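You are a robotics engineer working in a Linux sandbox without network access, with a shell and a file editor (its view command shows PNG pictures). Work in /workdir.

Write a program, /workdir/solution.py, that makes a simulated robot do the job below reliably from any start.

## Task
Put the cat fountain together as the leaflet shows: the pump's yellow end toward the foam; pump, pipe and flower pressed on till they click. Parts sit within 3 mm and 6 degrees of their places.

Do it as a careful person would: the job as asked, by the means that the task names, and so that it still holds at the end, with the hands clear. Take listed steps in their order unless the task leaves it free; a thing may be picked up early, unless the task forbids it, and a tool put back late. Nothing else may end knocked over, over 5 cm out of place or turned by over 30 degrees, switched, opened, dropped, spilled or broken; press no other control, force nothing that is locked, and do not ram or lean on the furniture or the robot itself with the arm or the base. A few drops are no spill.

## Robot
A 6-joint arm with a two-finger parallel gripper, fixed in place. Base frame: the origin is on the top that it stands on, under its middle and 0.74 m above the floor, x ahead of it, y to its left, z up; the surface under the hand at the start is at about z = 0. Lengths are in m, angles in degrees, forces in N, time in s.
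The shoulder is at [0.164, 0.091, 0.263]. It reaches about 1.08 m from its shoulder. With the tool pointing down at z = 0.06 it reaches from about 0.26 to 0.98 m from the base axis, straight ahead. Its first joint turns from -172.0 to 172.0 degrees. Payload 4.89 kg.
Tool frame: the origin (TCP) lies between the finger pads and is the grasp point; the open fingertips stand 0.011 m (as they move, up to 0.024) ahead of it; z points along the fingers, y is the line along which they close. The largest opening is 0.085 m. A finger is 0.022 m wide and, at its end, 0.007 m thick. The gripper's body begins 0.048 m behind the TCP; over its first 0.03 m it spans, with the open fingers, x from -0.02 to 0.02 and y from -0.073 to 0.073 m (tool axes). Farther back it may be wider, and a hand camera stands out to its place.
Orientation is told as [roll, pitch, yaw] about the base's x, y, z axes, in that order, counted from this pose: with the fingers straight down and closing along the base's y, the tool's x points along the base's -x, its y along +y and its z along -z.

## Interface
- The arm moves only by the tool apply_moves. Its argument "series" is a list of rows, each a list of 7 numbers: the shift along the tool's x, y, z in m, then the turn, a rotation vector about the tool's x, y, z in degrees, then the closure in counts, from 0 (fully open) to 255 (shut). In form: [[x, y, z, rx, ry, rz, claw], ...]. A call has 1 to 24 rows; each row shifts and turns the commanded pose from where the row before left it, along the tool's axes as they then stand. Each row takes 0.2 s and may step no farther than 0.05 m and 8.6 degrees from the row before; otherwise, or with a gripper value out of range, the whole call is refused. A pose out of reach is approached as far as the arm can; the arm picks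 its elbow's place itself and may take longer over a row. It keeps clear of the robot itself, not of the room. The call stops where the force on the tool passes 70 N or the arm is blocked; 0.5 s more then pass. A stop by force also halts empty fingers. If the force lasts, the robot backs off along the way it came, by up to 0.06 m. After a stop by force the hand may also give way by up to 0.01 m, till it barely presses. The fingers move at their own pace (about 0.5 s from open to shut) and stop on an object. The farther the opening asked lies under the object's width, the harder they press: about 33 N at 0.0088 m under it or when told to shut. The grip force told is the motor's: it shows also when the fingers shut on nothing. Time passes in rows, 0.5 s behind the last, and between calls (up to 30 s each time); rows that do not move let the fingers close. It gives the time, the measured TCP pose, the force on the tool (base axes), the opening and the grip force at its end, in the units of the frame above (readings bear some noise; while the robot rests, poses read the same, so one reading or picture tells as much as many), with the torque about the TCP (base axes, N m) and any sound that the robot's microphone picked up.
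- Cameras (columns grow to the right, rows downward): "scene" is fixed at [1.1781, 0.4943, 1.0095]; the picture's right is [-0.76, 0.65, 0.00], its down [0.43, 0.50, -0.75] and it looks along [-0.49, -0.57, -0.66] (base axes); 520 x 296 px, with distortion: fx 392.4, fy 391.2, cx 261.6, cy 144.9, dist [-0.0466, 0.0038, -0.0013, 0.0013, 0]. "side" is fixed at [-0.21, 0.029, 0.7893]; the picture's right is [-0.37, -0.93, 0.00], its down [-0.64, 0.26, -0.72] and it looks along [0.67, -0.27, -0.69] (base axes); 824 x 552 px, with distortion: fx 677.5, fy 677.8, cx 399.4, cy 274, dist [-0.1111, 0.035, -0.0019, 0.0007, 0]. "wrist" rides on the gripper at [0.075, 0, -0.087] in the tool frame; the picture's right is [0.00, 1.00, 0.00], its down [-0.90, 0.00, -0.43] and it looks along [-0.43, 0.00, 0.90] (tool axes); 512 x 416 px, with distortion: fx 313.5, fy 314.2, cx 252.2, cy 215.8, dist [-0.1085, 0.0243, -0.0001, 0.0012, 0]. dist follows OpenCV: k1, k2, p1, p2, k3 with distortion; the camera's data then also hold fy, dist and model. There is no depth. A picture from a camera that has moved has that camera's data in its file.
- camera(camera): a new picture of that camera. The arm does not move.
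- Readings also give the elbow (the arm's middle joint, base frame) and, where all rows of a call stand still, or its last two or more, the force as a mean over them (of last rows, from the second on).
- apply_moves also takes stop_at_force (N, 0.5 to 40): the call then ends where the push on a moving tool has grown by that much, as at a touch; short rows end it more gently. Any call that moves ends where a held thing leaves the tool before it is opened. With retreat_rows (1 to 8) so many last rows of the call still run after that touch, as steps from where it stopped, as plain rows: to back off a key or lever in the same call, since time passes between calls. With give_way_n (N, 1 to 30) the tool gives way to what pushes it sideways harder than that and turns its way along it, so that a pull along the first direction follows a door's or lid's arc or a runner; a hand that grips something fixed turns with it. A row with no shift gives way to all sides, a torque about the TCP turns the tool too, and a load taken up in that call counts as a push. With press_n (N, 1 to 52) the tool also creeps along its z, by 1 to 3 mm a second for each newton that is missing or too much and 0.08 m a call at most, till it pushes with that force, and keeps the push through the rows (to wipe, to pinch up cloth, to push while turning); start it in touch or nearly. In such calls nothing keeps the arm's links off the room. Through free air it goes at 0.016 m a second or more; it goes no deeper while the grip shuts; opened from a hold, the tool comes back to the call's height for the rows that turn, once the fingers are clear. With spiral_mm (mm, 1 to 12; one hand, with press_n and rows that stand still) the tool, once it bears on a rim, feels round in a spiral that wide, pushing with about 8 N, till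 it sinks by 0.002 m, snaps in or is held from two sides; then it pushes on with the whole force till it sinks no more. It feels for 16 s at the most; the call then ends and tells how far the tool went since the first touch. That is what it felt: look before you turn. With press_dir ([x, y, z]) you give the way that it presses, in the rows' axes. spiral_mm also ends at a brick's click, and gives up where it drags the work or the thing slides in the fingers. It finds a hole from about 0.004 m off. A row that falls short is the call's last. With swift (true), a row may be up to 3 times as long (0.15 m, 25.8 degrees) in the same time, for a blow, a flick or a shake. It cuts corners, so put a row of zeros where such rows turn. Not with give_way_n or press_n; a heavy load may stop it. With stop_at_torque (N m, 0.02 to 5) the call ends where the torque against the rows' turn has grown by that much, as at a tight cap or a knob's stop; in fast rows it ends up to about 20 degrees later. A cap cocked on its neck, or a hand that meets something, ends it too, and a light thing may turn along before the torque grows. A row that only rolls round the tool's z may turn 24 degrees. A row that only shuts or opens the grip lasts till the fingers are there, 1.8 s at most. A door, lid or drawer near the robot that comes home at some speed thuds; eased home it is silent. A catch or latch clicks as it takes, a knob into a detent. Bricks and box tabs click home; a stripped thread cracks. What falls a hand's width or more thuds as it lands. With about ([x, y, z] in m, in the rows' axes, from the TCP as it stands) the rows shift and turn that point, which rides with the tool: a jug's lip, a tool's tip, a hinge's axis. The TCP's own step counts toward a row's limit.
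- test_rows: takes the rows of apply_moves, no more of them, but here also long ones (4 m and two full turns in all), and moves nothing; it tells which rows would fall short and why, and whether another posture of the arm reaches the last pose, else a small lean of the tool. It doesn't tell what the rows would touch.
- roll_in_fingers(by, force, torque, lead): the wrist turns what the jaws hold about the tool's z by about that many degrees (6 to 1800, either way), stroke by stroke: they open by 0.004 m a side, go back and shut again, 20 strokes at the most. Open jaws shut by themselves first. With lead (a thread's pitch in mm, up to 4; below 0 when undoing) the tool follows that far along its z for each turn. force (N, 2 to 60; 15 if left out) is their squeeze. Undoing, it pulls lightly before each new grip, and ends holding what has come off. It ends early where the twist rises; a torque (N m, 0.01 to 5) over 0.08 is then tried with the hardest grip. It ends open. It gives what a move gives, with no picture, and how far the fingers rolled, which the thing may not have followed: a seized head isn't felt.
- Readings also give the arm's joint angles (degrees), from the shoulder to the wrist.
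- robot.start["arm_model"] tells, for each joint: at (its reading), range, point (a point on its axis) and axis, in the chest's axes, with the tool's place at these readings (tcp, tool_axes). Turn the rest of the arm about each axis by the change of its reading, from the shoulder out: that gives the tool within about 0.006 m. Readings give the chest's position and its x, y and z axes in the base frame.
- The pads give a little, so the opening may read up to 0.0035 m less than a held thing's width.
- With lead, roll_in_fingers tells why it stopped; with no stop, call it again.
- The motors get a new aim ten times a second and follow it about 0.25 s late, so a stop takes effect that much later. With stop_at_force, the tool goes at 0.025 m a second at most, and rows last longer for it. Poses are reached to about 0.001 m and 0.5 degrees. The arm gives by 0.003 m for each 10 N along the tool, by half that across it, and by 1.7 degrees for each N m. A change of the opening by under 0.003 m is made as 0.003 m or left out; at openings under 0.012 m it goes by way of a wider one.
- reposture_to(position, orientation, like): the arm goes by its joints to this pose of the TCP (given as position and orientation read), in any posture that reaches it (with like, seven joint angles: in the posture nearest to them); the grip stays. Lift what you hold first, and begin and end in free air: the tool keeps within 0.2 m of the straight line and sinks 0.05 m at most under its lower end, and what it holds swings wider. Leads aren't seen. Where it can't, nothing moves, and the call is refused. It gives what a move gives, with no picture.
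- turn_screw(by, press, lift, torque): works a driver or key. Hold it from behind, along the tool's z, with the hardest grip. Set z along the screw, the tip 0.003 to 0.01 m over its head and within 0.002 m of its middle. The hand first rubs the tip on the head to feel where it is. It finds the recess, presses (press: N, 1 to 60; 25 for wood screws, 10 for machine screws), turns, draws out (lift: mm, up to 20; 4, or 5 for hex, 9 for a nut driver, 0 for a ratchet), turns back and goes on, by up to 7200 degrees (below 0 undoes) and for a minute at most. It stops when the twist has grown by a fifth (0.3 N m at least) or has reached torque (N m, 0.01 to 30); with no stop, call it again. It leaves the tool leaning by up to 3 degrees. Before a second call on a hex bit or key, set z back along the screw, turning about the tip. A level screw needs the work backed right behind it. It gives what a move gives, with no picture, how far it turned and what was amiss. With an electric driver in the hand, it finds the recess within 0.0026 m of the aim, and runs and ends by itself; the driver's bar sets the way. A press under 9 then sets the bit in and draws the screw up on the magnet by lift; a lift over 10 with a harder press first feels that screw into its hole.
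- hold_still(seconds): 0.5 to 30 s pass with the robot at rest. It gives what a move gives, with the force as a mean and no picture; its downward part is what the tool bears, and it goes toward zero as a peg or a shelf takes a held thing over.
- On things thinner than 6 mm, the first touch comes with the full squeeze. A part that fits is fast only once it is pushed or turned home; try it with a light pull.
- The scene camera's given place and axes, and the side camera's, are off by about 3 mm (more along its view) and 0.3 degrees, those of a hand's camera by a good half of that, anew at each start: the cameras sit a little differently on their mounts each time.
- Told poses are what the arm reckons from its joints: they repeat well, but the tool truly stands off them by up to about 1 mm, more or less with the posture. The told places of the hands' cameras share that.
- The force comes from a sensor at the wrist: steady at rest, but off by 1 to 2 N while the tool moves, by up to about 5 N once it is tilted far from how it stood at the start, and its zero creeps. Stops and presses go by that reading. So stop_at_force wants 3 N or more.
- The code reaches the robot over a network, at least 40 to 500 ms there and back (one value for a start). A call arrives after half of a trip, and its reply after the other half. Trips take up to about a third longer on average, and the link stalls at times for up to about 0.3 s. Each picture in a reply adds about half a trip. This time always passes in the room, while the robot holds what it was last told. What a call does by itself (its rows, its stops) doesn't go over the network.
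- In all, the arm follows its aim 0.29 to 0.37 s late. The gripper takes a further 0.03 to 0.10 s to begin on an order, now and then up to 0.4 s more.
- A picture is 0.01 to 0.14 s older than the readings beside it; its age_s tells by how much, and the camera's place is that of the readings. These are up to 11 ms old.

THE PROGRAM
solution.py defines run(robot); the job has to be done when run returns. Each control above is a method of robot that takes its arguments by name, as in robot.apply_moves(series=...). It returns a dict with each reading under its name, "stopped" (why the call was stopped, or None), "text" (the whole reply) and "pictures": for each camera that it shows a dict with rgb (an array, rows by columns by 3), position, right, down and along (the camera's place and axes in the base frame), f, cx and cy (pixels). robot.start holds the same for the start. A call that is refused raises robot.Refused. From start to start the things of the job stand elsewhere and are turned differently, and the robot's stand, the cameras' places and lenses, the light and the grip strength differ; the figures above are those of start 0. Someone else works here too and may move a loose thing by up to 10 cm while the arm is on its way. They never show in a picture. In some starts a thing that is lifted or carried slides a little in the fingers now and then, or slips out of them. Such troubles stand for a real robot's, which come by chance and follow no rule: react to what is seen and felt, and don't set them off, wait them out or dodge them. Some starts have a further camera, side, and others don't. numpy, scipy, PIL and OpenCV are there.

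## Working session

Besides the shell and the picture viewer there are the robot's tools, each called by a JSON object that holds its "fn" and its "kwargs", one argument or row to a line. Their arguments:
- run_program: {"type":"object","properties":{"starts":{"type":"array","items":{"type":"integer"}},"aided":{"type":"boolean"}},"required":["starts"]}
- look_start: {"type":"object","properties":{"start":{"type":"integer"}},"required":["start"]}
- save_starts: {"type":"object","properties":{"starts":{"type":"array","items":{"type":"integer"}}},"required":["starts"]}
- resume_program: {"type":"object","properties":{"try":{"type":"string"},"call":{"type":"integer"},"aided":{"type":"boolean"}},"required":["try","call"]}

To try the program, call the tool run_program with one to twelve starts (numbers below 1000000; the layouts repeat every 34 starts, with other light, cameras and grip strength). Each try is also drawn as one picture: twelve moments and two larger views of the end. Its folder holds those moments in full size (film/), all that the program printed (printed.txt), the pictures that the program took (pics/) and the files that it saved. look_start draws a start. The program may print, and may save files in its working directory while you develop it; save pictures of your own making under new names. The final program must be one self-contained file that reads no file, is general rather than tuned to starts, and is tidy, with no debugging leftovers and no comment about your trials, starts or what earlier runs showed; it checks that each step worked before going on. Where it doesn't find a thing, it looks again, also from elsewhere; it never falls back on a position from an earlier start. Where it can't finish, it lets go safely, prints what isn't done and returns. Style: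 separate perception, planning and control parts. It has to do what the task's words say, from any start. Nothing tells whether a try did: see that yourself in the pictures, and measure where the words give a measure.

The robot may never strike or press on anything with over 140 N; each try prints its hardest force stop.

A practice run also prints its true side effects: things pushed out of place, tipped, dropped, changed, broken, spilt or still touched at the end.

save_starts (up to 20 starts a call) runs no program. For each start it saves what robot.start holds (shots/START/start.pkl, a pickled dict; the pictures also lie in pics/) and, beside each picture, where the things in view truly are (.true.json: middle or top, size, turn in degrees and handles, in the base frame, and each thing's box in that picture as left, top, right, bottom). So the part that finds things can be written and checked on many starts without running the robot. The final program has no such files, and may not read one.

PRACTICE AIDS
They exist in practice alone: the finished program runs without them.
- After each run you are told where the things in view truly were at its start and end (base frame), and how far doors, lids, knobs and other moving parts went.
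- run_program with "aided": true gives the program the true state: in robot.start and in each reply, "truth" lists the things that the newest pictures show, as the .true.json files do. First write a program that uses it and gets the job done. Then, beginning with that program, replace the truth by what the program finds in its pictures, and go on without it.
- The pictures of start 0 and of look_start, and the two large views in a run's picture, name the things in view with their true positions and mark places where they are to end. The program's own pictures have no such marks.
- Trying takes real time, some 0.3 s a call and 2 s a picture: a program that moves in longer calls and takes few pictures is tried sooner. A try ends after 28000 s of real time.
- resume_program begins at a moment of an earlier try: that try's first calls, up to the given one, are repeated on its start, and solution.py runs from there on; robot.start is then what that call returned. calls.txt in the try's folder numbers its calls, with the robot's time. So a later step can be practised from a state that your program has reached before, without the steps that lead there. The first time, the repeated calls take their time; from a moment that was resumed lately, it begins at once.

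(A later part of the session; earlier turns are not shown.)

```bash
cd /workdir/dev; cat src/a0a_head.py src/a0b_hand.py src/a1_shapes.py src/a2_parts.py
```

```text
"""Puts the cat fountain together in the order of its leaflet.

Pump, foam, riser pipe, filter holder, two carbon filters, dish and flower go into
the bowl one after the other. Each part is found by fitting its edge model to the
hand camera's pictures, is measured again in the fingers, is fed in under force
control, and is checked in its place before the next one is fetched.

Sections: geometry, part models, perception, planning, control.
Lengths are in metres, angles in degrees, and poses are 4 x 4 matrices.
"""
import copy
import itertools
import re
from collections import namedtuple
from dataclasses import dataclass, field, replace
from functools import cached_property

import cv2
import numpy as np
from scipy import ndimage, spatial
from scipy.sparse import csgraph
from scipy.spatial.transform import Rotation

# ======================================================================================
# Geometry
# ======================================================================================

X, Y, Z = np.eye(3)


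def pose(rotation=None, position=(0.0, 0.0, 0.0)):
    matrix = np.eye(4)
    if rotation is not None:
        matrix[:3, :3] = rotation
    matrix[:3, 3] = position
    return matrix


def shift(x=0.0, y=0.0, z=0.0):
    return pose(position=(x, y, z))


def turn(axis, degrees):
    return pose(cv2.Rodrigues(np.radians(degrees) * np.asarray(axis, float))[0])


def nudge(step):
    """Pose from a shift (three lengths) and a rotation vector (three angles)."""
    return pose(cv2.Rodrigues(np.radians(np.asarray(step[3:6], float)))[0], step[:3])


def flat_pose(x, y, yaw, z=0.0):
    return shift(x, y, z) @ turn(Z, yaw)


def inverse(matrix):
    return pose(matrix[:3, :3].T, -matrix[:3, :3].T @ matrix[:3, 3])


def moved(matrix, points):
    return np.asarray(points, float) @ matrix[:3, :3].T + matrix[:3, 3]


def unit(vectors):
    return vectors / np.maximum(np.linalg.norm(vectors, axis=-1, keepdims=True), 1e-12)


def wrap(angle, period=360.0):
    return (angle + period / 2) % period - period / 2


def heading(vector):
    return np.degrees(np.arctan2(vector[1], vector[0]))


def angle_between(a, b):
    return np.degrees(np.arccos(np.clip(unit(a) @ unit(b), -1.0, 1.0)))


def levelled(matrix):
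    """The nearest pose that stands flat on the table."""
    return flat_pose(*matrix[:2, 3], heading(matrix[:2, 0]))


def rotation_vector(matrix):
    return np.degrees(Rotation.from_matrix(matrix[:3, :3]).as_rotvec())


def distance(a, b):
    return float(np.linalg.norm(a[:3, 3] - b[:3, 3]))


def raised(matrix, height):
    return shift(z=height) @ matrix


def between(a, b, share):
    step = inverse(a) @ b
    return a @ nudge(share * np.r_[step[:3, 3], rotation_vector(step)])


def turn_between(a, b):
    return float(np.linalg.norm(rotation_vector(inverse(a) @ b)))


class Solid:
    """A convex body: the points p with normals @ p <= offsets."""

    def __init__(self, normals, offsets):
        self.normals, self.offsets = normals, offsets

    @classmethod
    def box(cls, low, high):
        return cls(np.vstack([np.eye(3), -np.eye(3)]), np.r_[np.maximum(low, high), -np.minimum(low, high)])

    @classmethod
    def drum(cls, radius, bottom, top, sides=16):
        angles = np.arange(sides) * 2 * np.pi / sides
        normals = np.vstack([np.c_[np.cos(angles), np.sin(angles), 0 * angles], Z, -Z])
        return cls(normals, np.r_[np.full(sides, radius), top, -bottom])

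    @classmethod
    def hull(cls, corners, faces):
        """The body round some corners, with these face normals and bevels that keep gaps near its edges true."""
        normals = unit(np.array([normal for normal in itertools.product((-1, 0, 1), repeat=3) if any(normal)] + faces))
        return cls(normals, (np.array(corners) @ normals.T).max(axis=0))

    def at(self, matrix, grown=0.0):
        normals = self.normals @ matrix[:3, :3].T
        return Solid(normals, self.offsets + normals @ matrix[:3, 3] + grown)

    def gaps(self, points):
        """How far each point lies outside (never more than its true distance)."""
        return (points @ self.normals.T - self.offsets).max(axis=-1)

    def hides(self, points):
        """Whether the body lies between the origin and each point."""
        rate = points @ self.normals.T
        share = self.offsets / np.where(np.abs(rate) < 1e-12, 1e-12, rate)
        enters = np.where(rate < 0, share, 0.0).max(axis=1)
        leaves = np.where(rate >= 0, share, 1.0).min(axis=1)
        return np.maximum(enters, 0.0) < np.minimum(leaves, 1.0)


# ======================================================================================
# Hand model
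# ======================================================================================

WIDEST = 0.0853
PAD = 0.011
POINTING_DOWN = pose(np.diag([-1.0, 1.0, -1.0]))
CAMERA_MOUNT = shift(0.075, 0.0, -0.0878) @ turn(Y, -25.5) @ turn(Z, 90)


def tip_reach(opening):
    """How far the fingertips stand ahead of the tool's origin; they swing on an arc."""
    return np.sqrt(0.0571 ** 2 - (0.0376 - (0.085 - opening) / 2) ** 2) - 0.032


def hand_balls(opening):
    """The hand as rows of x, y, z and radius in the tool's frame."""
    inner, tip = opening / 2, tip_reach(opening)
    outline = np.array([(0.02, 0.007, -0.06), (PAD, inner, tip - 0.0375), (PAD, inner, tip), (PAD, inner + 0.007, tip),
                        (0.0135, inner + 0.013, tip - 0.02), (0.0135, inner + 0.018, tip - 0.0375),
                        (0.0195, inner + 0.032, tip - 0.051), (0.02, 0.07, -0.075)])
    rail = np.vstack([np.linspace(a, b, 2 + int(np.linalg.norm(b - a) / 0.008)) for a, b in zip(outline, outline[1:])])
    fingers = np.vstack([rail * (x, y, 1) for x in (-1, 0, 1) for y in (-1, 1)])
    palm = [(0, 0, -0.068, 0.02), (0, 0, -0.1, 0.041), (0, 0, -0.13, 0.041), (0, 0, -0.16, 0.041)]
    camera = [(0.079, 0, -0.097, 0.03), (0.05, 0, -0.125, 0.025)]
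    return np.vstack([np.c_[fingers, np.zeros(len(fingers))], palm, camera])


def hand_solids(opening):
    """What the hand hides from its own camera, in the tool's frame."""
    inner, tip = opening / 2, tip_reach(opening)
    solids = [Solid.box((-0.04, -0.04, -0.2), (0.021, 0.04, -0.047))]
    for side in (-1, 1):
        solids.append(Solid.box((-0.0125, side * (inner - 0.0003), tip - 0.04),
                                (0.0125, side * (inner + 0.014), tip + 0.001)))
        solids.append(Solid.box((-0.02, side * (inner - 0.002), -0.08), (0.02, side * (inner + 0.033), tip - 0.036)))
    return solids


# ======================================================================================
# Part models
# ======================================================================================

SIDES = np.array([X, -X, Y, -Y, Z, -Z])
DARKER, EITHER, LIGHTER = -1.0, 0.0, 1.0
TEAL, BLUE, YELLOW, GREEN, DARK, PALE, GREY, DIM, BARE = range(9)


def rounded_rectangle(x0, x1, y0, y1, radius=0.0):
    """Corner points, anticlockwise."""
    corners = ((x1, y1, -1, -1), (x0, y1, 1, -1), (x0, y0, 1, 1), (x1, y0, -1, 1))
    points = []
    for quarter, (x, y, sx, sy) in enumerate(corners):
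        for angle in np.radians(90 * quarter + np.linspace(0, 90, 4 if radius else 1)):
            points.append((x + radius * (sx + np.cos(angle)), y + radius * (sy + np.sin(angle))))
    return np.array(points)


def circle(radius, count=28):
    angles = np.arange(count) * 2 * np.pi / count
    return np.reshape(radius, (-1, 1)) / np.cos(np.pi / count) * np.c_[np.cos(angles), np.sin(angles)]


class Shape:
    """The edges and colours that a thing shows in a picture, and the solids that it fills.

    An edge sample is directed and has the thing on its left. It shows while its left
    face is turned to the camera and its right face away (a zero normal sets no
    condition). A rounded edge shows one radius farther to the right. The bowl's outer
    edges have no teal beyond them, which tells them from the highlights on its rim.
    """

    def __init__(self, spacing=0.002, turned=False):
        self.spacing = spacing
        self.turned = turned  # it looks alike from all sides, and has soft edges
        self.samples = np.zeros((0, 16))
        self.solids = []
        self.spots = []

    def edge(self, start, end, left=(0, 0, 0), right=(0, 0, 0), radius=0.0, tone=EITHER, weight=1.0, ends_teal=False):
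        if not weight:
            return
        start, end = np.asarray(start, float), np.asarray(end, float)
        length = np.linalg.norm(end - start)
        count = max(1, round(length / self.spacing))
        points = start + np.outer((np.arange(count) + 0.5) / count, end - start)
        weight *= min(1.0, length / self.spacing)
        common = np.r_[unit(end - start), left, right, radius, tone, weight, ends_teal]
        self.samples = np.vstack([self.samples, np.c_[points, np.tile(common, (count, 1))]])

    def mark(self, outline, z, facing=1, **look):
        """An outline on a face that looks up, or with a facing of -1 down."""
        for a, b in zip(outline, np.roll(outline, -facing, axis=0)):
            self.edge((*a, z), (*b, z), left=facing * Z, **look)

    def prism(self, outline, bottom, top, foot=0.5, **look):
        """The silhouette of an upright prism; foot weighs its lower edge, often in shadow."""
        sides = unit(np.roll(outline, -1, axis=0) - outline)
        normals = np.c_[sides[:, 1], -sides[:, 0], np.zeros(len(sides))]
        low = dict(look, weight=foot * look.get("weight", 1.0))
        for a, b, normal, before in zip(outline, np.roll(outline, -1, axis=0), normals,
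                                        np.roll(normals, 1, axis=0)):
            self.edge((*a, top), (*b, top), Z, normal, **look)
            self.edge((*b, top), (*a, top), normal, Z, **look)
            self.edge((*a, bottom), (*b, bottom), normal, -Z, **low)
            self.edge((*b, bottom), (*a, bottom), -Z, normal, **low)
            if top - bottom > 0.004:
                self.edge((*a, bottom), (*a, top), before, normal, **look)
                self.edge((*a, top), (*a, bottom), normal, before, **look)

    def block(self, low, high, radius, **look):
        """A box with rounded edges."""
        (x0, y0, z0), (x1, y1, z1) = np.add(low, radius), np.subtract(high, radius)
        self.prism(rounded_rectangle(x0, x1, y0, y1), z0, z1, radius=radius, **look)
        self.solids.append(Solid.box(low, high))

    def cylinder(self, radius, bottom, top, ends=(1.0, 1.0), crease=0.0, **look):
        """A cylinder about z; ends weighs its lower and upper rims, and crease their near halves."""
        self.edge((0, 0, bottom), (0, 0, top), radius=radius, **look)
        self.edge((0, 0, top), (0, 0, bottom), radius=radius, **look)
        rim = circle(radius)
        for a, b in zip(rim, np.roll(rim, -1, axis=0)):
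            normal = unit(np.r_[a + b, 0.0])
            for z, end, weight in ((bottom, -Z, ends[0]), (top, Z, ends[1])):
                rim_look = dict(look, weight=weight * look.get("weight", 1.0))
                first, second = ((*a, z), (*b, z)) if end[2] > 0 else ((*b, z), (*a, z))
                self.edge(first, second, end, normal, **rim_look)
                self.edge(second, first, normal, end, **rim_look)
                self.edge(first, second, end, -normal, weight=weight * crease)
        self.solids.append(Solid.drum(radius, bottom, top))

    def slots(self, middle, half_length, half_width, count, z):
        """Two rows of dark slots, a centimetre apart, on both sides of the middle."""
        for x, y in itertools.product((-middle, middle), (np.arange(count) - count // 2) * 0.01):
            self.mark(rounded_rectangle(x - half_length, x + half_length, y - half_width, y + half_width),
                      z, tone=DARKER, weight=0.6)

    def paint(self, colour, *grids, up=SIDES):
        """A patch that has to show this colour while one of these sides is up, as grids of xs, ys and zs."""
        self.spots.append((colour, np.array([point for grid in grids for point in itertools.product(*grid)]), up))

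    def patches(self, where):
        top = SIDES[np.argmax(SIDES @ where[2, :3])]
        return [(colour, points) for colour, points, sides in self.spots if np.max(np.dot(sides, top)) > 0.5]

    def visible(self, place, blockers=()):
        """The samples that show with the shape at this place in the camera's frame."""
        samples = self.samples
        towards = unit(inverse(place)[:3, 3] - samples[:, :3])
        left, right = samples[:, 6:9], samples[:, 9:12]
        shows = (((left * towards).sum(axis=1) > 0) | ~left.any(axis=1)) & ((right * towards).sum(axis=1) <= 0)
        outward = np.cross(samples[:, 3:6], towards)
        shows &= np.linalg.norm(outward, axis=1) > 0.2
        points = samples[:, :3] + samples[:, 12:13] * unit(outward)
        seen = moved(place, points)
        shows &= seen[:, 2] > 0.02
        for solid in [own.at(place, -0.0015) for own in self.solids] + list(blockers):
            shows[shows] = ~solid.hides(seen[shows])
        return np.flatnonzero(shows), points[shows]


# A way to hold a part: the tool's pose in the part's frame, the part's width there,
# and how much less it is liked than the best way.
Hold = namedtuple("Hold", "tool width cost")
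SLANTS = (-55, -45, -35, -15, 0, 15, 35, 45, 55)


def pinches(x, y, lowest, width, yaws, cost=0.0, rest=np.eye(4), leans=range(-45, 46, 5)):
    """Holds on a part in a rest pose, with the pads no lower than the given height.

    The jaws close along y turned by each yaw, and the hand leans about that line.
    """
    holds = []
    for yaw, lean in itertools.product(yaws, leans):
        height = lowest + PAD * (abs(np.cos(np.radians(lean))) + abs(np.sin(np.radians(lean))))
        tool = flat_pose(x, y, yaw, height) @ turn(Y, lean) @ POINTING_DOWN @ shift(z=PAD - tip_reach(width))
        holds.append(Hold(inverse(rest) @ tool, width, cost))
    return holds


def all_round(holds, period):
    """These holds and their twins on a part that is the same after a turn about z."""
    return [hold._replace(tool=turn(Z, yaw) @ hold.tool) for hold in holds for yaw in np.arange(0, 360, period)]


@dataclass(eq=False)
class Kind:
    """A kind of part. Its frame lies in the middle of its underside."""
    name: str
    shape: Shape
    period: float                                # the turn about z after which it is the same
    holds: list = field(default_factory=list)
    rests: list = field(default_factory=lambda: [np.eye(4)])
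    tumbles: list = field(default_factory=list)  # further rest poses, which it may take if it falls
    entry: float = 0.0                           # height over its seat at which it can first touch
    pushes: tuple = (4.0, 9.0)                   # the forces with which it is fed in
    fair_cost: float = 1.3                       # a dearer hold is worth a stopover
    knob: float = 0.0                            # height at which a part that clicks is pressed on
    soft: bool = False
    plain: float = 0.35                          # the score from which it counts as seen

    def rest_like(self, where):
        """The rest pose that is most like this pose."""
        rests = [twin for rest in self.rests + self.tumbles for twin in variants(self, rest)]
        return min(rests, key=lambda rest: round(angle_between(rest[2, :3], where[2, :3])))

    @cached_property
    def radius(self):
        return np.linalg.norm(self.shape.samples[:, :2], axis=1).max()

    @cached_property
    def anywhere(self):
        """The kind as it looks off the table: a shiny one loses the colours that it has there."""
        shape = copy.copy(self.shape)
        shape.spots = [] if shape.turned else shape.spots
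        return replace(self, shape=shape)

    @property
    def large(self):
        """Whether it is large enough for a slight tilt to show in a picture."""
        return self.radius > 0.04


def variants(kind, where):
    """All poses in which a kind fills the same space as in this one."""
    return [where @ turn(Z, yaw) for yaw in np.arange(0, 360, kind.period)]


def nearest_variant(kind, where, near):
    return min(variants(kind, where), key=lambda variant: turn_between(variant, near))


def outline_points(kind):
    """Points all over a part, to keep it clear of the room."""
    points = kind.shape.samples[:, :3]
    return points[np.unique(np.rint(points / 0.012), axis=0, return_index=True)[1]]


def make_bowl():
    shape = Shape(0.003)
    shape.prism(rounded_rectangle(-0.0982, 0.0982, -0.0731, 0.0731, 0.0085), 0.004, 0.068,
                foot=0.3, radius=0.002, ends_teal=True)
    shape.prism(rounded_rectangle(-0.0985, 0.0985, -0.0725, 0.0725, 0.0085)[::-1], 0.067, 0.068,
                foot=0.0, radius=0.002, weight=0.3)
    shape.spacing = 0.002
    shape.prism(rounded_rectangle(-0.0273, 0.052, -0.0215, 0.0215), 0.006, 0.0139)
    shape.mark(rounded_rectangle(-0.0247, 0.0247, -0.0187, 0.0187), 0.0139)
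    shape.mark(rounded_rectangle(0.0297, 0.0491, -0.0187, 0.0187), 0.0139)
    shape.solids.append(Solid.box((-0.1, -0.075, 0.0), (0.1, 0.075, 0.006)))
    for side in (-1, 1):
        shape.solids.append(Solid.box((-0.1, side * 0.071, 0.0), (0.1, side * 0.075, 0.07)))
        shape.solids.append(Solid.box((side * 0.096, -0.075, 0.0), (side * 0.1, 0.075, 0.07)))
        shape.solids.append(Solid.box((-0.0273, side * 0.019, 0.0), (0.052, side * 0.0215, 0.014)))
    shape.paint(TEAL, ((-0.07, -0.04, 0.07), (-0.04, 0.04), [0.006]), ((-0.07, 0.0, 0.07), (-0.073, 0.073), [0.068]))
    return Kind("bowl", shape, 360)


def make_pump():
    shape = Shape(0.0015)
    shape.block((-0.024, -0.018, 0.0), (0.0145, 0.018, 0.032), 0.0023, tone=DARKER)
    shape.block((0.0145, -0.018, 0.0), (0.024, 0.018, 0.032), 0.002)
    shape.cylinder(0.0055, 0.032, 0.04, ends=(0, 1), weight=0.4)
    shape.paint(DARK, ((-0.018, -0.006, 0.008), (-0.012, 0.012), [0.032]), up=[Z])
    shape.paint(YELLOW, ([0.0195], (-0.011, 0.0, 0.011), [0.032]), up=[Z])
    shape.paint(DARK, ((-0.002, 0.002), (-0.002, 0.002), [0.037]), up=SIDES[:4])
    for sign, colour in ((-1, DARK), (1, YELLOW)):
        shape.paint(DARK, ((-0.018, -0.006, 0.008), [sign * 0.018], (0.006, 0.026)), up=[sign * Y])
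        shape.paint(YELLOW, ([0.0195], [sign * 0.018], (0.007, 0.016, 0.025)), up=[sign * Y])
        shape.paint(colour, ([sign * 0.024], (-0.011, 0.011), (0.007, 0.025)), up=[sign * X])
    holds = pinches(0, 0, 0.013, 0.036, (0, 180)) + pinches(0, 0, 0.013, 0.048, (90, 270), cost=0.3)
    tumbles = [shift(z=height) @ turn(axis, angle) @ shift(z=-0.016)
               for axis, height in ((X, 0.018), (Y, 0.024)) for angle in (-90, 90)]
    holds += [hold for rest, width, yaw in zip(tumbles, (0.048, 0.048, 0.036, 0.036), (90, 90, 0, 0))
              for hold in pinches(0, 0, 0.008, width, (yaw, yaw + 180), 2.0, rest, SLANTS)]
    return Kind("pump", shape, 360, holds, tumbles=tumbles, entry=0.008, knob=0.04, plain=0.27)


def foam_shape(thickness=0.018, width=0.036):
    shape = Shape(0.0015)
    shape.block((-thickness / 2, -width / 2, 0.0), (thickness / 2, width / 2, 0.028), 0.0018)
    shape.paint(BLUE, ((-0.004, 0.004), (-0.011, 0.0, 0.011), (0.009, 0.019)))
    return shape


def make_foam():
    holds = pinches(0, 0, 0.013, 0.036, (0, 180)) + pinches(0, 0, 0.013, 0.018, (90, 270), cost=0.3)
    tumbles = [shift(z=height) @ turn(axis, angle) @ shift(z=-0.014)
               for axis, height in ((Y, 0.009), (X, 0.018)) for angle in (-90, 90)]
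    holds += [hold for rest, width, yaw in zip(tumbles, (0.036, 0.036, 0.018, 0.018), (0, 0, 90, 90))
              for hold in pinches(*moved(rest, 0.02 * Z)[:2], 0.003, width, (yaw, yaw + 180), 2.0, rest, SLANTS)]
    return Kind("foam", foam_shape(), 180, holds, tumbles=tumbles, entry=0.008, pushes=(3.5,), soft=True)


def make_pipe():
    shape = Shape(0.0015, turned=True)
    shape.cylinder(0.012, 0.0, 0.009, crease=0.6)
    shape.cylinder(0.009, 0.009, 0.066, ends=(0, 1), crease=0.6)
    shape.cylinder(0.005, 0.066, 0.0745, ends=(0, 1))
    shape.mark(circle(0.0035, 14), 0.0745, tone=DARKER)
    for colour, up in ((GREY, SIDES[:4]), (DIM, SIDES[4:])):  # upright steel mirrors the table
        shape.paint(colour, ([-0.005], (-0.003, 0.003), (0.005, 0.02, 0.035, 0.05, 0.06)), up=up)
    for side in (-1, 1):
        shape.paint(BARE, ([0.0], [side * 0.019], (0.005, 0.025, 0.045, 0.065)), ([0.0], [0.0], [0.037 + side * 0.055]))
    lying = shift(z=0.0106) @ turn(Y, 92.6) @ shift(z=-0.0375)
    across = pinches(0.012, 0, 0.0025, 0.018, (0, 180), rest=lying, leans=range(-60, 61, 5))
    rolled = pinches(0.012, 0, 0.006, 0.018, (0, 180), rest=lying)
    holds = (across + pinches(0, 0, 0.04, 0.018, range(0, 360, 30), leans=range(-45, 46, 15))
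             + [Hold(turn(Z, roll) @ hold.tool, hold.width, 1.0) for hold in rolled for roll in (-14, -7, 7, 14)])
    return Kind("pipe", shape, 15, holds, [lying, np.eye(4)], entry=0.008, fair_cost=3.6, knob=0.0745, plain=0.22)


def make_holder():
    shape = Shape(0.003)
    shape.prism(rounded_rectangle(-0.094, 0.094, -0.069, 0.069, 0.006), 0.0, 0.004, tone=LIGHTER)
    shape.solids.append(Solid.box((-0.094, -0.069, 0.0), (0.094, 0.069, 0.004)))
    shape.slots(0.055, 0.014, 0.0014, 9, 0.004)
    for middle, wall in itertools.product((-0.055, 0.055), (0.0, 0.0023)):
        x, y = 0.0221 + wall, 0.0512 + wall
        shape.mark(rounded_rectangle(middle - x, middle + x, -y, y), 0.0085, weight=0.3)
    shape.mark(circle(0.0099), 0.03, tone=DARKER)
    shape.cylinder(0.0158, 0.004, 0.03, ends=(0, 1), weight=0.3)
    shape.paint(PALE, ((-0.085, -0.025, 0.025, 0.085), (-0.06, 0.06), [0.004]))
    holds = pinches(0, 0, 0.0125, 0.032, (90, 270)) + pinches(0, 0, 0.0125, 0.032, range(0, 360, 15), cost=1.0)
    return Kind("holder", shape, 180, holds, entry=0.064, pushes=(4.0,), plain=0.45)


def make_filter():
    shape = Shape(0.003)
    shape.prism(rounded_rectangle(-0.02, 0.02, -0.049, 0.049, 0.003), 0.001, 0.015, radius=0.001)
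    shape.solids.append(Solid.box((-0.021, -0.05, 0.0), (0.021, 0.05, 0.016)))
    shape.mark(rounded_rectangle(-0.017, 0.017, -0.046, 0.046), 0.016, tone=DARKER)
    shape.mark(rounded_rectangle(-0.0207, 0.0207, -0.0497, 0.0497, 0.0035), 0.0003, -1, tone=LIGHTER)
    shape.paint(DARK, ((-0.01, 0.01), (-0.036, 0.0, 0.036), [0.016]), up=[Z])
    shape.paint(GREEN, ((-0.019, 0.019), (-0.04, -0.015, 0.015, 0.04), [0.016]), up=[Z])
    shape.paint(GREEN, ((-0.014, 0.0, 0.014), (-0.042, -0.015, 0.015, 0.042), [0.0]), up=[-Z])
    for sign in (-1, 1):
        shape.paint(GREEN, ([sign * 0.021], (-0.042, -0.015, 0.015, 0.042), (0.005, 0.011)), up=[sign * X])
        shape.paint(GREEN, ((-0.014, 0.0, 0.014), [sign * 0.05], (0.005, 0.011)), up=[sign * Y])
    holds = [hold for y in (-0.03, 0.0, 0.03) for hold in pinches(0, y, 0.0065, 0.042, (90, 270), 8 * abs(y))]
    flipped, on_end, on_side = (shift(z=height) @ turn(axis, angle) @ shift(z=-0.008)
                                for axis, angle, height in ((X, 180, 0.008), (X, 90, 0.05), (Y, 90, 0.021)))
    for y in (-0.033, 0.033):
        holds += pinches(0, y, 0.0035, 0.042, (90, 270), 2.0, flipped, SLANTS)
        holds += all_round(pinches(0, y, 0.012, 0.016, (90, 270), 2.0, on_side, SLANTS), 180)
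    return Kind("filter", shape, 180, holds, tumbles=[flipped, on_end, on_side], entry=0.018)


def make_dish():
    shape = Shape(0.003)
    shape.prism(rounded_rectangle(-0.0986, 0.0986, -0.0736, 0.0736), 0.005, 0.0165, weight=0.5)
    shape.solids.append(Solid.box((-0.1, -0.075, 0.003), (0.1, 0.075, 0.0095)))
    shape.slots(0.069, 0.009, 0.0012, 7, 0.0095)
    shape.mark(circle(0.017), 0.034, tone=DARKER)
    shape.cylinder(0.022, 0.0095, 0.034, ends=(0, 1), weight=0.3)
    shape.paint(PALE, ((-0.08, -0.04, 0.04, 0.08), (-0.05, 0.05), [0.0095]))
    holds = pinches(0, 0, 0.014, 0.044, (90, 270)) + pinches(0, 0, 0.014, 0.044, range(0, 360, 15), cost=1.0)
    return Kind("dish", shape, 180, holds, entry=0.049)


def make_flower():
    shape = Shape(0.0015)
    waves = 6 * np.arange(60) * 2 * np.pi / 60
    petals = circle(0.0234 - 0.0025 * np.cos(waves) + 0.0002 * np.cos(2 * waves), 60)
    shape.prism(petals, 0.0118, 0.0175, foot=1.0, radius=0.0018)
    shape.solids += [Solid.drum(0.0225, 0.01, 0.0193), Solid.drum(0.01, 0.0, 0.01)]
    shape.cylinder(0.0108, 0.021, 0.027, tone=DARKER)
    shape.paint(YELLOW, ((-0.004, 0.004), (-0.004, 0.004), [0.027]), up=[Z])
    shape.paint(PALE, ((-0.016, 0.016), (-0.009, 0.009), [0.0193]), ([0.0], (-0.019, 0.019), [0.0193]), up=[Z])
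    shape.paint(PALE, ((-0.016, 0.016), (-0.009, 0.009), [0.01]), ([0.0], (-0.019, 0.019), [0.01]), up=[-Z])
    shape.paint(PALE, ((-0.016, 0.0, 0.016), (-0.016, 0.0, 0.016), [0.0147]), up=SIDES[:4])
    flipped, on_edge = shift(z=0.027) @ turn(X, 180), shift(z=0.025) @ turn(Y, 90) @ shift(z=-0.0147)
    leaning = shift(z=0.0059) @ turn(Y, 36)
    holds = (pinches(0, 0, 0.007, 0.054, range(0, 360, 30))
             + pinches(0, 0, 0.003, 0.054, range(0, 360, 60), 2.0, flipped, SLANTS))
    return Kind("flower", shape, 60, holds, tumbles=[flipped, on_edge, leaning], entry=0.009, knob=0.027, plain=0.3)


def make_leaflet():
    """The leaflet leans on its own stand, just in front of a wall."""
    shape = Shape(0.008)
    corners = [(-0.21, -0.095, 0.0), (0.21, -0.095, 0.0), (0.21, 0.055, 0.265), (-0.21, 0.055, 0.265)]
    face = unit(np.array([0.0, -0.265, 0.15]))
    for a, b in zip(corners, np.roll(corners, -1, axis=0)):
        shape.edge(a, b, left=face, tone=LIGHTER)
    shape.solids.append(Solid.hull(corners + [(x, 0.1, z) for x, _, z in corners], [face]))
    return Kind("leaflet", shape, 360)


BOWL, PUMP, FOAM, PIPE = make_bowl(), make_pump(), make_foam(), make_pipe()
HOLDER, FILTER, DISH, FLOWER = make_holder(), make_filter(), make_dish(), make_flower()
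LEAFLET = make_leaflet()

# The leaflet's steps: each part, its seat in the bowl's frame, and the earlier step that takes it.
Step = namedtuple("Step", "name kind seat base")
STEPS = (
    Step("pump", PUMP, shift(0.0, 0.0, 0.006), None),
    Step("foam", FOAM, shift(0.0394, 0.0, 0.006), None),
    Step("pipe", PIPE, shift(0.0, 0.0, 0.038), "pump"),
    Step("filter holder", HOLDER, shift(0.0, 0.0, 0.048), "pipe"),
    Step("first filter", FILTER, shift(0.055, 0.0, 0.052), "filter holder"),
    Step("second filter", FILTER, shift(-0.055, 0.0, 0.052), "filter holder"),
    Step("dish", DISH, shift(0.0, 0.0, 0.064), None),
    Step("flower", FLOWER, shift(0.0, 0.0, 0.104), "pipe"),
)


@dataclass(eq=False)
class Thing:
    """A thing in the room, where it was last seen."""
    kind: Kind
    pose: np.ndarray
    clicked: bool = False
    perched: bool = False  # it lies on or against another thing

    def solids(self):
        return [solid.at(self.pose) for solid in self.kind.shape.solids]

    def middle(self):
        return moved(self.pose, self.kind.shape.samples[:, :3].mean(axis=0))

    def is_like(self, other):
        """Whether the other one is of the same kind and at about the same place."""
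        return other.kind is self.kind and np.linalg.norm(other.middle() - self.middle()) < 0.025
```

```bash
cd /workdir/dev; cat src/a3_fit.py src/a4a_find.py
```

```text
# ======================================================================================
# Perception: pictures and edge fitting
# ======================================================================================

def ramp(values, start, end):
    return np.clip((values - start) / (end - start), 0.0, 1.0)


def surroundings(channel):
    """The median over a wide patch round each pixel."""
    coarse = ndimage.median_filter(channel[4::8, 4::8], 13, mode="reflect")
    return cv2.resize(coarse, channel.shape[::-1])


def colour_maps(rgb):
    """How well each pixel fits each colour, judged against the beige of the table."""
    logs = np.log(rgb + 6)
    red, blue, light = logs[..., 0] - logs[..., 1], logs[..., 2] - logs[..., 1], logs[..., 1]
    table = (red > 0) & (red < 0.22) & (blue > -0.42) & (blue < -0.11) & (light > 3.8)
    usual = [np.median(channel[table]) for channel in (red, blue, light)] if table.mean() > 0.05 else (0.09, -0.24, 5.0)
    red, blue, light = red - usual[0], blue - usual[1], light - usual[2]
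    red_around, blue_around = surroundings(red), surroundings(blue)
    neutral = ramp(red, -0.3, -0.2) * ramp(light, -1.5, -1.0)
    grey = ramp(blue - blue_around, 0.03, 0.08) * neutral
    glaring = ramp(blue, 0.08, 0.14) * ramp(light, 0.35, 0.05)  # black plastic that mirrors a lamp
    return [ramp(red, -0.14, -0.3) * ramp(blue, 0.5, 0.38),
            ramp(blue, 0.28, 0.42) * ramp(red, -0.1, -0.2),
            ramp(blue, -0.06, -0.15) * ramp(blue - 0.5 * light, -0.12, -0.3) * ramp(red + 0.15 * blue, 0.2, 0.1),
            ramp(red, -0.03, -0.1) * ramp(blue, 0.2, 0.1) * ramp(red, -0.4, -0.3),
            np.maximum(ramp(light, -0.2, -0.6), glaring) * ramp(red, -0.4, -0.25),
            ramp(blue, 0.03, 0.1) * neutral,
            grey,
            np.maximum(grey, ramp(light - surroundings(light), -0.2, -0.5)),
            ramp(np.hypot(red - red_around, np.maximum(blue - blue_around, 0.4 * (blue_around - blue))), 0.12, 0.06)
            * ramp(np.hypot(red_around, 0.5 * blue_around), 0.16, 0.11)]


def vivid(rgb):
    """The picture with its hues made stronger, so that grey stands out on beige."""
    logs = np.log(cv2.GaussianBlur(rgb, (0, 0), 0.7) + 20)
    return rgb + 200 * (logs - logs.mean(axis=2, keepdims=True))


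def told_camera(picture):
    axes = np.column_stack([picture["right"], picture["down"], picture["along"]])
    return pose(Rotation.from_matrix(axes).as_matrix(), picture["position"])


class View:
    """A picture and its camera's pose. The hand camera's also knows where the hand was."""

    def __init__(self, picture, camera, tool=None, opening=None):
        self.camera, self.tool, self.opening = camera, tool, opening
        self.focal = np.array([picture["f"], picture.get("fy", picture["f"])])
        self.centre = np.array([picture["cx"], picture["cy"]])
        self.lens = np.array(picture.get("dist", np.zeros(5)), float)
        self.rgb = np.asarray(picture["rgb"], np.float32)
        self.size = np.array(self.rgb.shape[1::-1])
        self.vivid = vivid(self.rgb)
        smooth = cv2.GaussianBlur(self.vivid, (0, 0), 0.8)
        self.slopes = [cv2.Sobel(smooth, cv2.CV_32F, dx, 1 - dx, scale=0.125) for dx in (1, 0)]
        steepness = np.sqrt((self.slopes[0] ** 2 + self.slopes[1] ** 2).mean(axis=2))
        self.grain = max(0.4, float(np.percentile(steepness, 40)))

    @cached_property
    def colours(self):
        return colour_maps(cv2.GaussianBlur(self.rgb, (0, 0), 0.7))

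    def blockers(self, solids=()):
        """These solids of the room, and the hand if the camera rides on it, in the camera's frame."""
        to_camera = inverse(self.camera)
        hand = [] if self.tool is None else [solid.at(self.tool) for solid in hand_solids(self.opening)]
        return [solid.at(to_camera) for solid in hand + list(solids)]

    def pixels(self, points):
        """Where points given in the camera's frame show."""
        flat = np.clip(points[..., :2] / np.maximum(points[..., 2:], 1e-6), -1.5, 1.5)
        x, y = flat[..., 0], flat[..., 1]
        k1, k2, p1, p2, k3 = self.lens
        r2 = x * x + y * y
        gain = 1 + r2 * (k1 + r2 * (k2 + r2 * k3))
        bent = np.stack([x * gain + 2 * p1 * x * y + p2 * (r2 + 2 * x * x),
                         y * gain + p1 * (r2 + 2 * y * y) + 2 * p2 * x * y], axis=-1)
        return self.centre + self.focal * bent

    def project(self, points):
        return self.pixels(moved(inverse(self.camera), points))

    def contains(self, pixels, margin=2):
        return ((pixels >= margin) & (pixels <= self.size - 1 - margin)).all(axis=-1)


def lookup(image, pixels):
    return cv2.remap(image, pixels.astype(np.float32), None, cv2.INTER_LINEAR, borderMode=cv2.BORDER_REPLICATE)


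# A shape in a view: place(x) is its pose in the camera's frame for the unknowns x,
# and the blockers are solids in that frame which may stand in the way.
Sight = namedtuple("Sight", "view shape place blockers")
Fit = namedtuple("Fit", "x score count")


class EdgeScan:
    """Edge strength across every visible sample, and how the unknowns would move it."""

    STEP = 0.5

    def __init__(self, sights, x, sigma, reach):
        self.offsets = np.arange(-reach, reach + 0.01, self.STEP)
        scans = [self._scan(sight, x, sigma) for sight in sights]
        self.strength, self.slope, self.weight = (np.concatenate(column) for column in zip(*scans))
        before, middle, after = self.strength[:, :-2], self.strength[:, 1:-1], self.strength[:, 2:]
        self.peaks = np.where((middle > before) & (middle >= after), middle, 0.0)
        bend = np.minimum(before - 2 * middle + after, -1e-9)
        self.peak_at = self.offsets[1:-1] + self.STEP * np.clip(0.5 * (before - after) / bend, -0.5, 0.5)

    def _scan(self, sight, x, sigma):
        view, place = sight.view, sight.place(x)
        index, points = sight.shape.visible(place, sight.blockers)
        pixels = view.pixels(moved(place, points))
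        inside = view.contains(pixels)
        samples, points, pixels = sight.shape.samples[index[inside]], points[inside], pixels[inside]
        if not len(points):
            return np.zeros((0, len(self.offsets))), np.zeros((0, len(x))), np.zeros(0)
        along = unit(view.pixels(moved(place, points + 1e-4 * samples[:, 3:6])) - pixels)
        across = np.c_[-along[:, 1], along[:, 0]]
        slope = np.column_stack([
            ((view.pixels(moved(sight.place(x + 0.01 * step), points)) - pixels) * across).sum(axis=1) / 0.01
            for step in np.diag(sigma)])
        line = pixels[:, None] + self.offsets[None, :, None] * across[:, None]
        gx, gy = (sum(lookup(image, line + side * along[:, None]) for side in (-1.0, 0.0, 1.0)) / 3
                  for image in view.slopes)
        normal = gx * across[:, :1, None] + gy * across[:, 1:, None]
        tangent = gx * along[:, :1, None] + gy * along[:, 1:, None]
        steep = np.sqrt(np.maximum(0.0, (normal ** 2 - 2 * tangent ** 2).mean(axis=2)))
        steep[normal.sum(axis=2) * samples[:, 13:14] > 0] *= 0.25
        steep = np.maximum(0.0, steep - view.grain)
        strength = steep / (steep + 2.0 + 2 * view.grain)
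        if samples[:, 15].any():
            teal = np.maximum(*(lookup(view.colours[TEAL], line + beyond * across[:, None]) for beyond in (2.5, 4.0)))
            strength *= 1 - 0.8 * teal * samples[:, 15:16]
        return strength, slope, samples[:, 14]

    def guesses(self, start, keep=6):
        """The best of many trial steps (in units of sigma), spread over the prior."""
        trials = start + np.random.default_rng(0).uniform(-2, 2, (2500, len(start)))
        some = np.linspace(0, len(self.weight) - 1, min(400, len(self.weight))).astype(int)
        width = self.offsets[-1] / 8 / self.STEP
        broad = ndimage.gaussian_filter1d(ndimage.maximum_filter1d(self.strength[some], int(width) + 1), width / 2)
        at = np.rint((trials @ self.slope[some].T - self.offsets[0]) / self.STEP).astype(int)
        within = (at >= 0) & (at < len(self.offsets))
        scores = (broad[np.arange(len(some)), np.clip(at, 0, len(self.offsets) - 1)] * within) @ self.weight[some]
        return trials[np.argsort(-scores)[:keep]]

    def _match(self, step, width):
        miss = self.peak_at - (self.slope @ step)[:, None]
        merit = self.peaks * np.exp(-0.5 * (miss / width) ** 2)
        rows, best = np.arange(len(merit)), merit.argmax(axis=1)
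        return miss[rows, best], merit[rows, best] * self.weight

    def settle(self, step, prior, widths, slack):
        """Robust least squares from a first step; gives the step and its score."""
        for width in widths:
            miss, merit = self._match(step, width * slack)
            merit = 0.3 * merit / slack ** 2
            stiffness = self.slope.T @ (self.slope * merit[:, None]) + np.eye(len(step))
            step = step + np.linalg.solve(stiffness, self.slope.T @ (merit * miss) + prior - step)
        return step, self._match(step, 0.8 * slack)[1].sum() / self.weight.sum()


def fit_edges(sights, sigma, reach=16.0, slack=1.0):
    """The unknowns x, expected within sigma of zero, that best lay the shapes on the pictures.

    Edges are sought up to reach pixels away, and may miss the shapes by about slack pixels.
    """
    sigma, x = np.asarray(sigma, float), np.zeros(len(sigma))
    for stage, span in enumerate((reach, 5.0 * slack, 3.0 * slack)):
        scan = EdgeScan(sights, x, sigma, span)
        if len(scan.weight) < 12:
            return Fit(0 * x, 0.0, 0)
        prior, steps, widths = -x / sigma, [0 * x], (1.5, 1.0, 0.8, 0.7, 0.7)
        if stage == 0 and reach > 5 * slack:
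            steps, widths = steps + list(scan.guesses(prior)), (3.0, 2.5, 2.0) + widths
        results = [scan.settle(step, prior, widths, slack) for step in steps]
        step, score = max(results, key=lambda result: result[1] - 0.002 * ((result[0] - prior) ** 2).sum())
        x = x + step * sigma
    return Fit(x, score, len(scan.weight))


# ======================================================================================
# Perception: finding things
# ======================================================================================

Found = namedtuple("Found", "pose score")
LYING = (0.005, 0.005, 0.0004, 0.2, 0.2, 6.0)


def colour_match(means):
    return np.prod([0.2 + 0.8 * mean for mean in means], axis=0)


def colours_seen(view, shape, where, solids=()):
    """How well the picture has the shape's colours at this pose, from 0.2 or less up to 1."""
    means, blockers = [], view.blockers(solids)
    if shape.turned:
        where = where @ turn(Z, heading(-(inverse(where) @ view.camera)[:2, 3]))
    for colour, spots in shape.patches(where):
        points = moved(inverse(view.camera) @ where, spots)
        pixels = view.pixels(points)
        shows = view.contains(pixels) & ~np.any([solid.hides(points) for solid in blockers] or [False], axis=0)
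        means.append(lookup(view.colours[colour], pixels[None, shows]).mean() if shows.any() else 0.6)
    return float(colour_match(means))


def refit(view, shape, guess, sigma, solids=(), pivot=None, reach=12.0, slack=1.0):
    """The pose near the guess that fits the picture; sigma is told along and about the pivot's axes."""
    pivot = pose(position=guess[:3, 3]) if pivot is None else pivot
    before, after = inverse(view.camera) @ pivot, inverse(pivot) @ guess
    sight = Sight(view, shape, lambda x: before @ nudge(x) @ after, view.blockers(solids))
    fit = fit_edges([sight], sigma, reach, slack)
    return Found(pivot @ nudge(fit.x) @ after, fit.score)


def share_seen(view, shape, where, solids=()):
    """How much of a shape's outline at this pose is in the picture and not hidden."""
    place = inverse(view.camera) @ where
    points = shape.visible(place, view.blockers(solids))[1]
    return view.contains(view.pixels(moved(place, points))).sum() / max(1, len(shape.visible(place)[0]))


def plainness(view, shape, where, solids=()):
    """How far the colours, and the share of the outline that shows, bear out a fit."""
    return min(1.0, share_seen(view, shape, where, solids) / 0.6) * colours_seen(view, shape, where, solids)


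def recognise(view, shape, guess, sigma, solids=(), pivot=None, reach=12.0):
    """As refit, but the score also counts the colours, and how much of the shape shows."""
    where, score = refit(view, shape, guess, sigma, solids, pivot, reach, 1.5 if shape.turned else 1.0)
    return Found(where, score * plainness(view, shape, where, solids))


class Overhead:
    """A picture redrawn on level planes as if seen from above, to slide the shapes over."""

    DIRECTIONS, UNSEEN = 8, 0.3

    def __init__(self, view, centre, half_width, cell, solids=()):
        self.view, self.cell, self.solids, self.layers = view, cell, solids, {}
        steps = np.arange(-half_width, half_width, 4 * cell)
        points = np.stack(np.meshgrid(centre[0] + steps, centre[1] + steps, [0.02]), axis=-1).reshape(-1, 3)
        seen = moved(inverse(view.camera), points)
        shows = view.contains(view.pixels(seen)) & (seen[:, 2] > 0)
        low, high = (points[shows].min(axis=0), points[shows].max(axis=0)) if shows.any() else (points[0], points[0])
        self.xs, self.ys = (np.arange(low[axis], high[axis] + 2 * cell, cell) for axis in (0, 1))
        columns, rows = np.meshgrid(*(np.arange(0.0, size, 4) + 1.5 for size in view.size))
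        rays = np.stack([columns, rows], axis=-1).reshape(-1, 1, 2)
        lens = np.array([[view.focal[0], 0, view.centre[0]], [0, view.focal[1], view.centre[1]], [0, 0, 1]])
        rays = np.c_[cv2.undistortPoints(rays, lens, view.lens)[:, 0], np.ones(len(rays))]
        rays *= (view.camera[2, 3] / np.maximum(-rays @ view.camera[2, :3], 0.05))[:, None]
        hidden = np.any([solid.hides(rays) for solid in view.blockers(solids)] or [np.zeros(len(rays))], axis=0)
        self.open = cv2.resize(1 - hidden.reshape(rows.shape).astype(np.float32), tuple(map(int, view.size)))

    def layer(self, z):
        """Maps of the edges by direction, and of the colours, on the plane nearest to this height."""
        level = round(z / (2 * self.cell))
        if level not in self.layers:
            points = np.stack(np.meshgrid(self.xs, self.ys, [level * 2 * self.cell]), axis=-1)[:, :, 0]
            pixels = self.view.project(points)
            shows = (self.view.contains(pixels, 3) & (lookup(self.open, pixels) > 0.9)).astype(np.float32)
            image = cv2.GaussianBlur(lookup(self.view.vivid, pixels), (0, 0), 0.8)
            gx, gy = (cv2.Sobel(image, cv2.CV_32F, dx, 1 - dx, scale=0.125) for dx in (1, 0))
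            xx, xy, yy = ((a * b).mean(axis=2) for a, b in ((gx, gx), (gx, gy), (gy, gy)))
            edges = []
            for angle in np.arange(self.DIRECTIONS) * 2 * np.pi / self.DIRECTIONS:
                normal = (xx + yy) / 2 - float(np.cos(angle)) * (xx - yy) / 2 - float(np.sin(angle)) * xy
                steep = np.maximum(0, np.sqrt(np.maximum(0, 5 * normal - 4 * (xx + yy))) - self.view.grain)
                edges.append(cv2.GaussianBlur(steep / (steep + 2.0 + 2 * self.view.grain), (0, 0), 0.9))
            edges = [edge - 0.5 * across for edge, across in zip(edges, np.roll(edges, self.DIRECTIONS // 2, axis=0))]
            colours = [lookup(colour, pixels) for colour in self.view.colours]
            self.layers[level] = [shows * (chart - self.UNSEEN / 2) for chart in edges + colours]
        return self.layers[level]

    def _mean(self, points, charts):
        """For every cell, the mean of the charts at these offsets from it."""
        total = np.zeros((len(self.ys), len(self.xs)), np.float32)
        height, width = total.shape
        for (x, y, z), chart in zip(points, charts):
            dx, dy = round(x / self.cell), round(y / self.cell)
            if abs(dx) < width and abs(dy) < height:
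                total[max(0, -dy):height - max(0, dy), max(0, -dx):width - max(0, dx)] += \
                    self.layer(z)[chart][max(0, dy):height + min(0, dy), max(0, dx):width + min(0, dx)]
        return total / len(points) + self.UNSEEN / 2

    def candidates(self, kind, rest, count):
        """The likeliest poses of a kind that lies in this rest pose."""
        index, points = kind.shape.visible(POINTING_DOWN @ shift(z=-0.6) @ rest)
        samples = kind.shape.samples[index]
        some = np.searchsorted(np.cumsum(samples[:, 14]), (np.arange(64) + 0.5) / 64 * samples[:, 14].sum())
        radius = np.linalg.norm(moved(rest, points)[:, :2], axis=1).max()
        period = kind.period if rest[2, 2] > 0.99 else 360
        yaws = np.linspace(0, period, int(period / np.clip(np.degrees(2.5 * self.cell / radius), 3, 12)), False)
        scores = []
        for yaw in yaws:
            place = turn(Z, yaw) @ rest
            along = samples[some, 3:6] @ place[:3, :3].T
            charts = np.rint(heading(along.T) / 180 * self.DIRECTIONS).astype(int) % self.DIRECTIONS
            colours = [self._mean(moved(place, spots), [self.DIRECTIONS + colour] * len(spots))
                       for colour, spots in kind.shape.patches(rest)]
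            scores.append(self._mean(moved(place, points[some]), charts) * colour_match(colours))
        scores = np.array(scores)
        peaks = np.argwhere((scores == ndimage.maximum_filter(scores, (5, 9, 9), mode=("wrap", "nearest", "nearest")))
                            & (scores > max(0.05, 0.5 * scores.max())))
        peaks = peaks[np.argsort(-scores[tuple(peaks.T)])[:count]]
        return [flat_pose(self.xs[x], self.ys[y], yaws[yaw]) @ rest for yaw, y, x in peaks]

    def find(self, kind, count=4, rests=None):
        """Sightings of a kind on the table, the best first."""
        found = []
        for rest in rests or kind.rests[:1]:
            for guess in self.candidates(kind, rest, count):
                sigma = np.array(LYING) * (self.cell / 0.003, self.cell / 0.003, 1, 1, 1, 0.7)
                found.append(recognise(self.view, kind.shape, guess, sigma, self.solids, guess @ inverse(rest), 8.0))
        return sorted(found, key=lambda sighting: -sighting.score)
```

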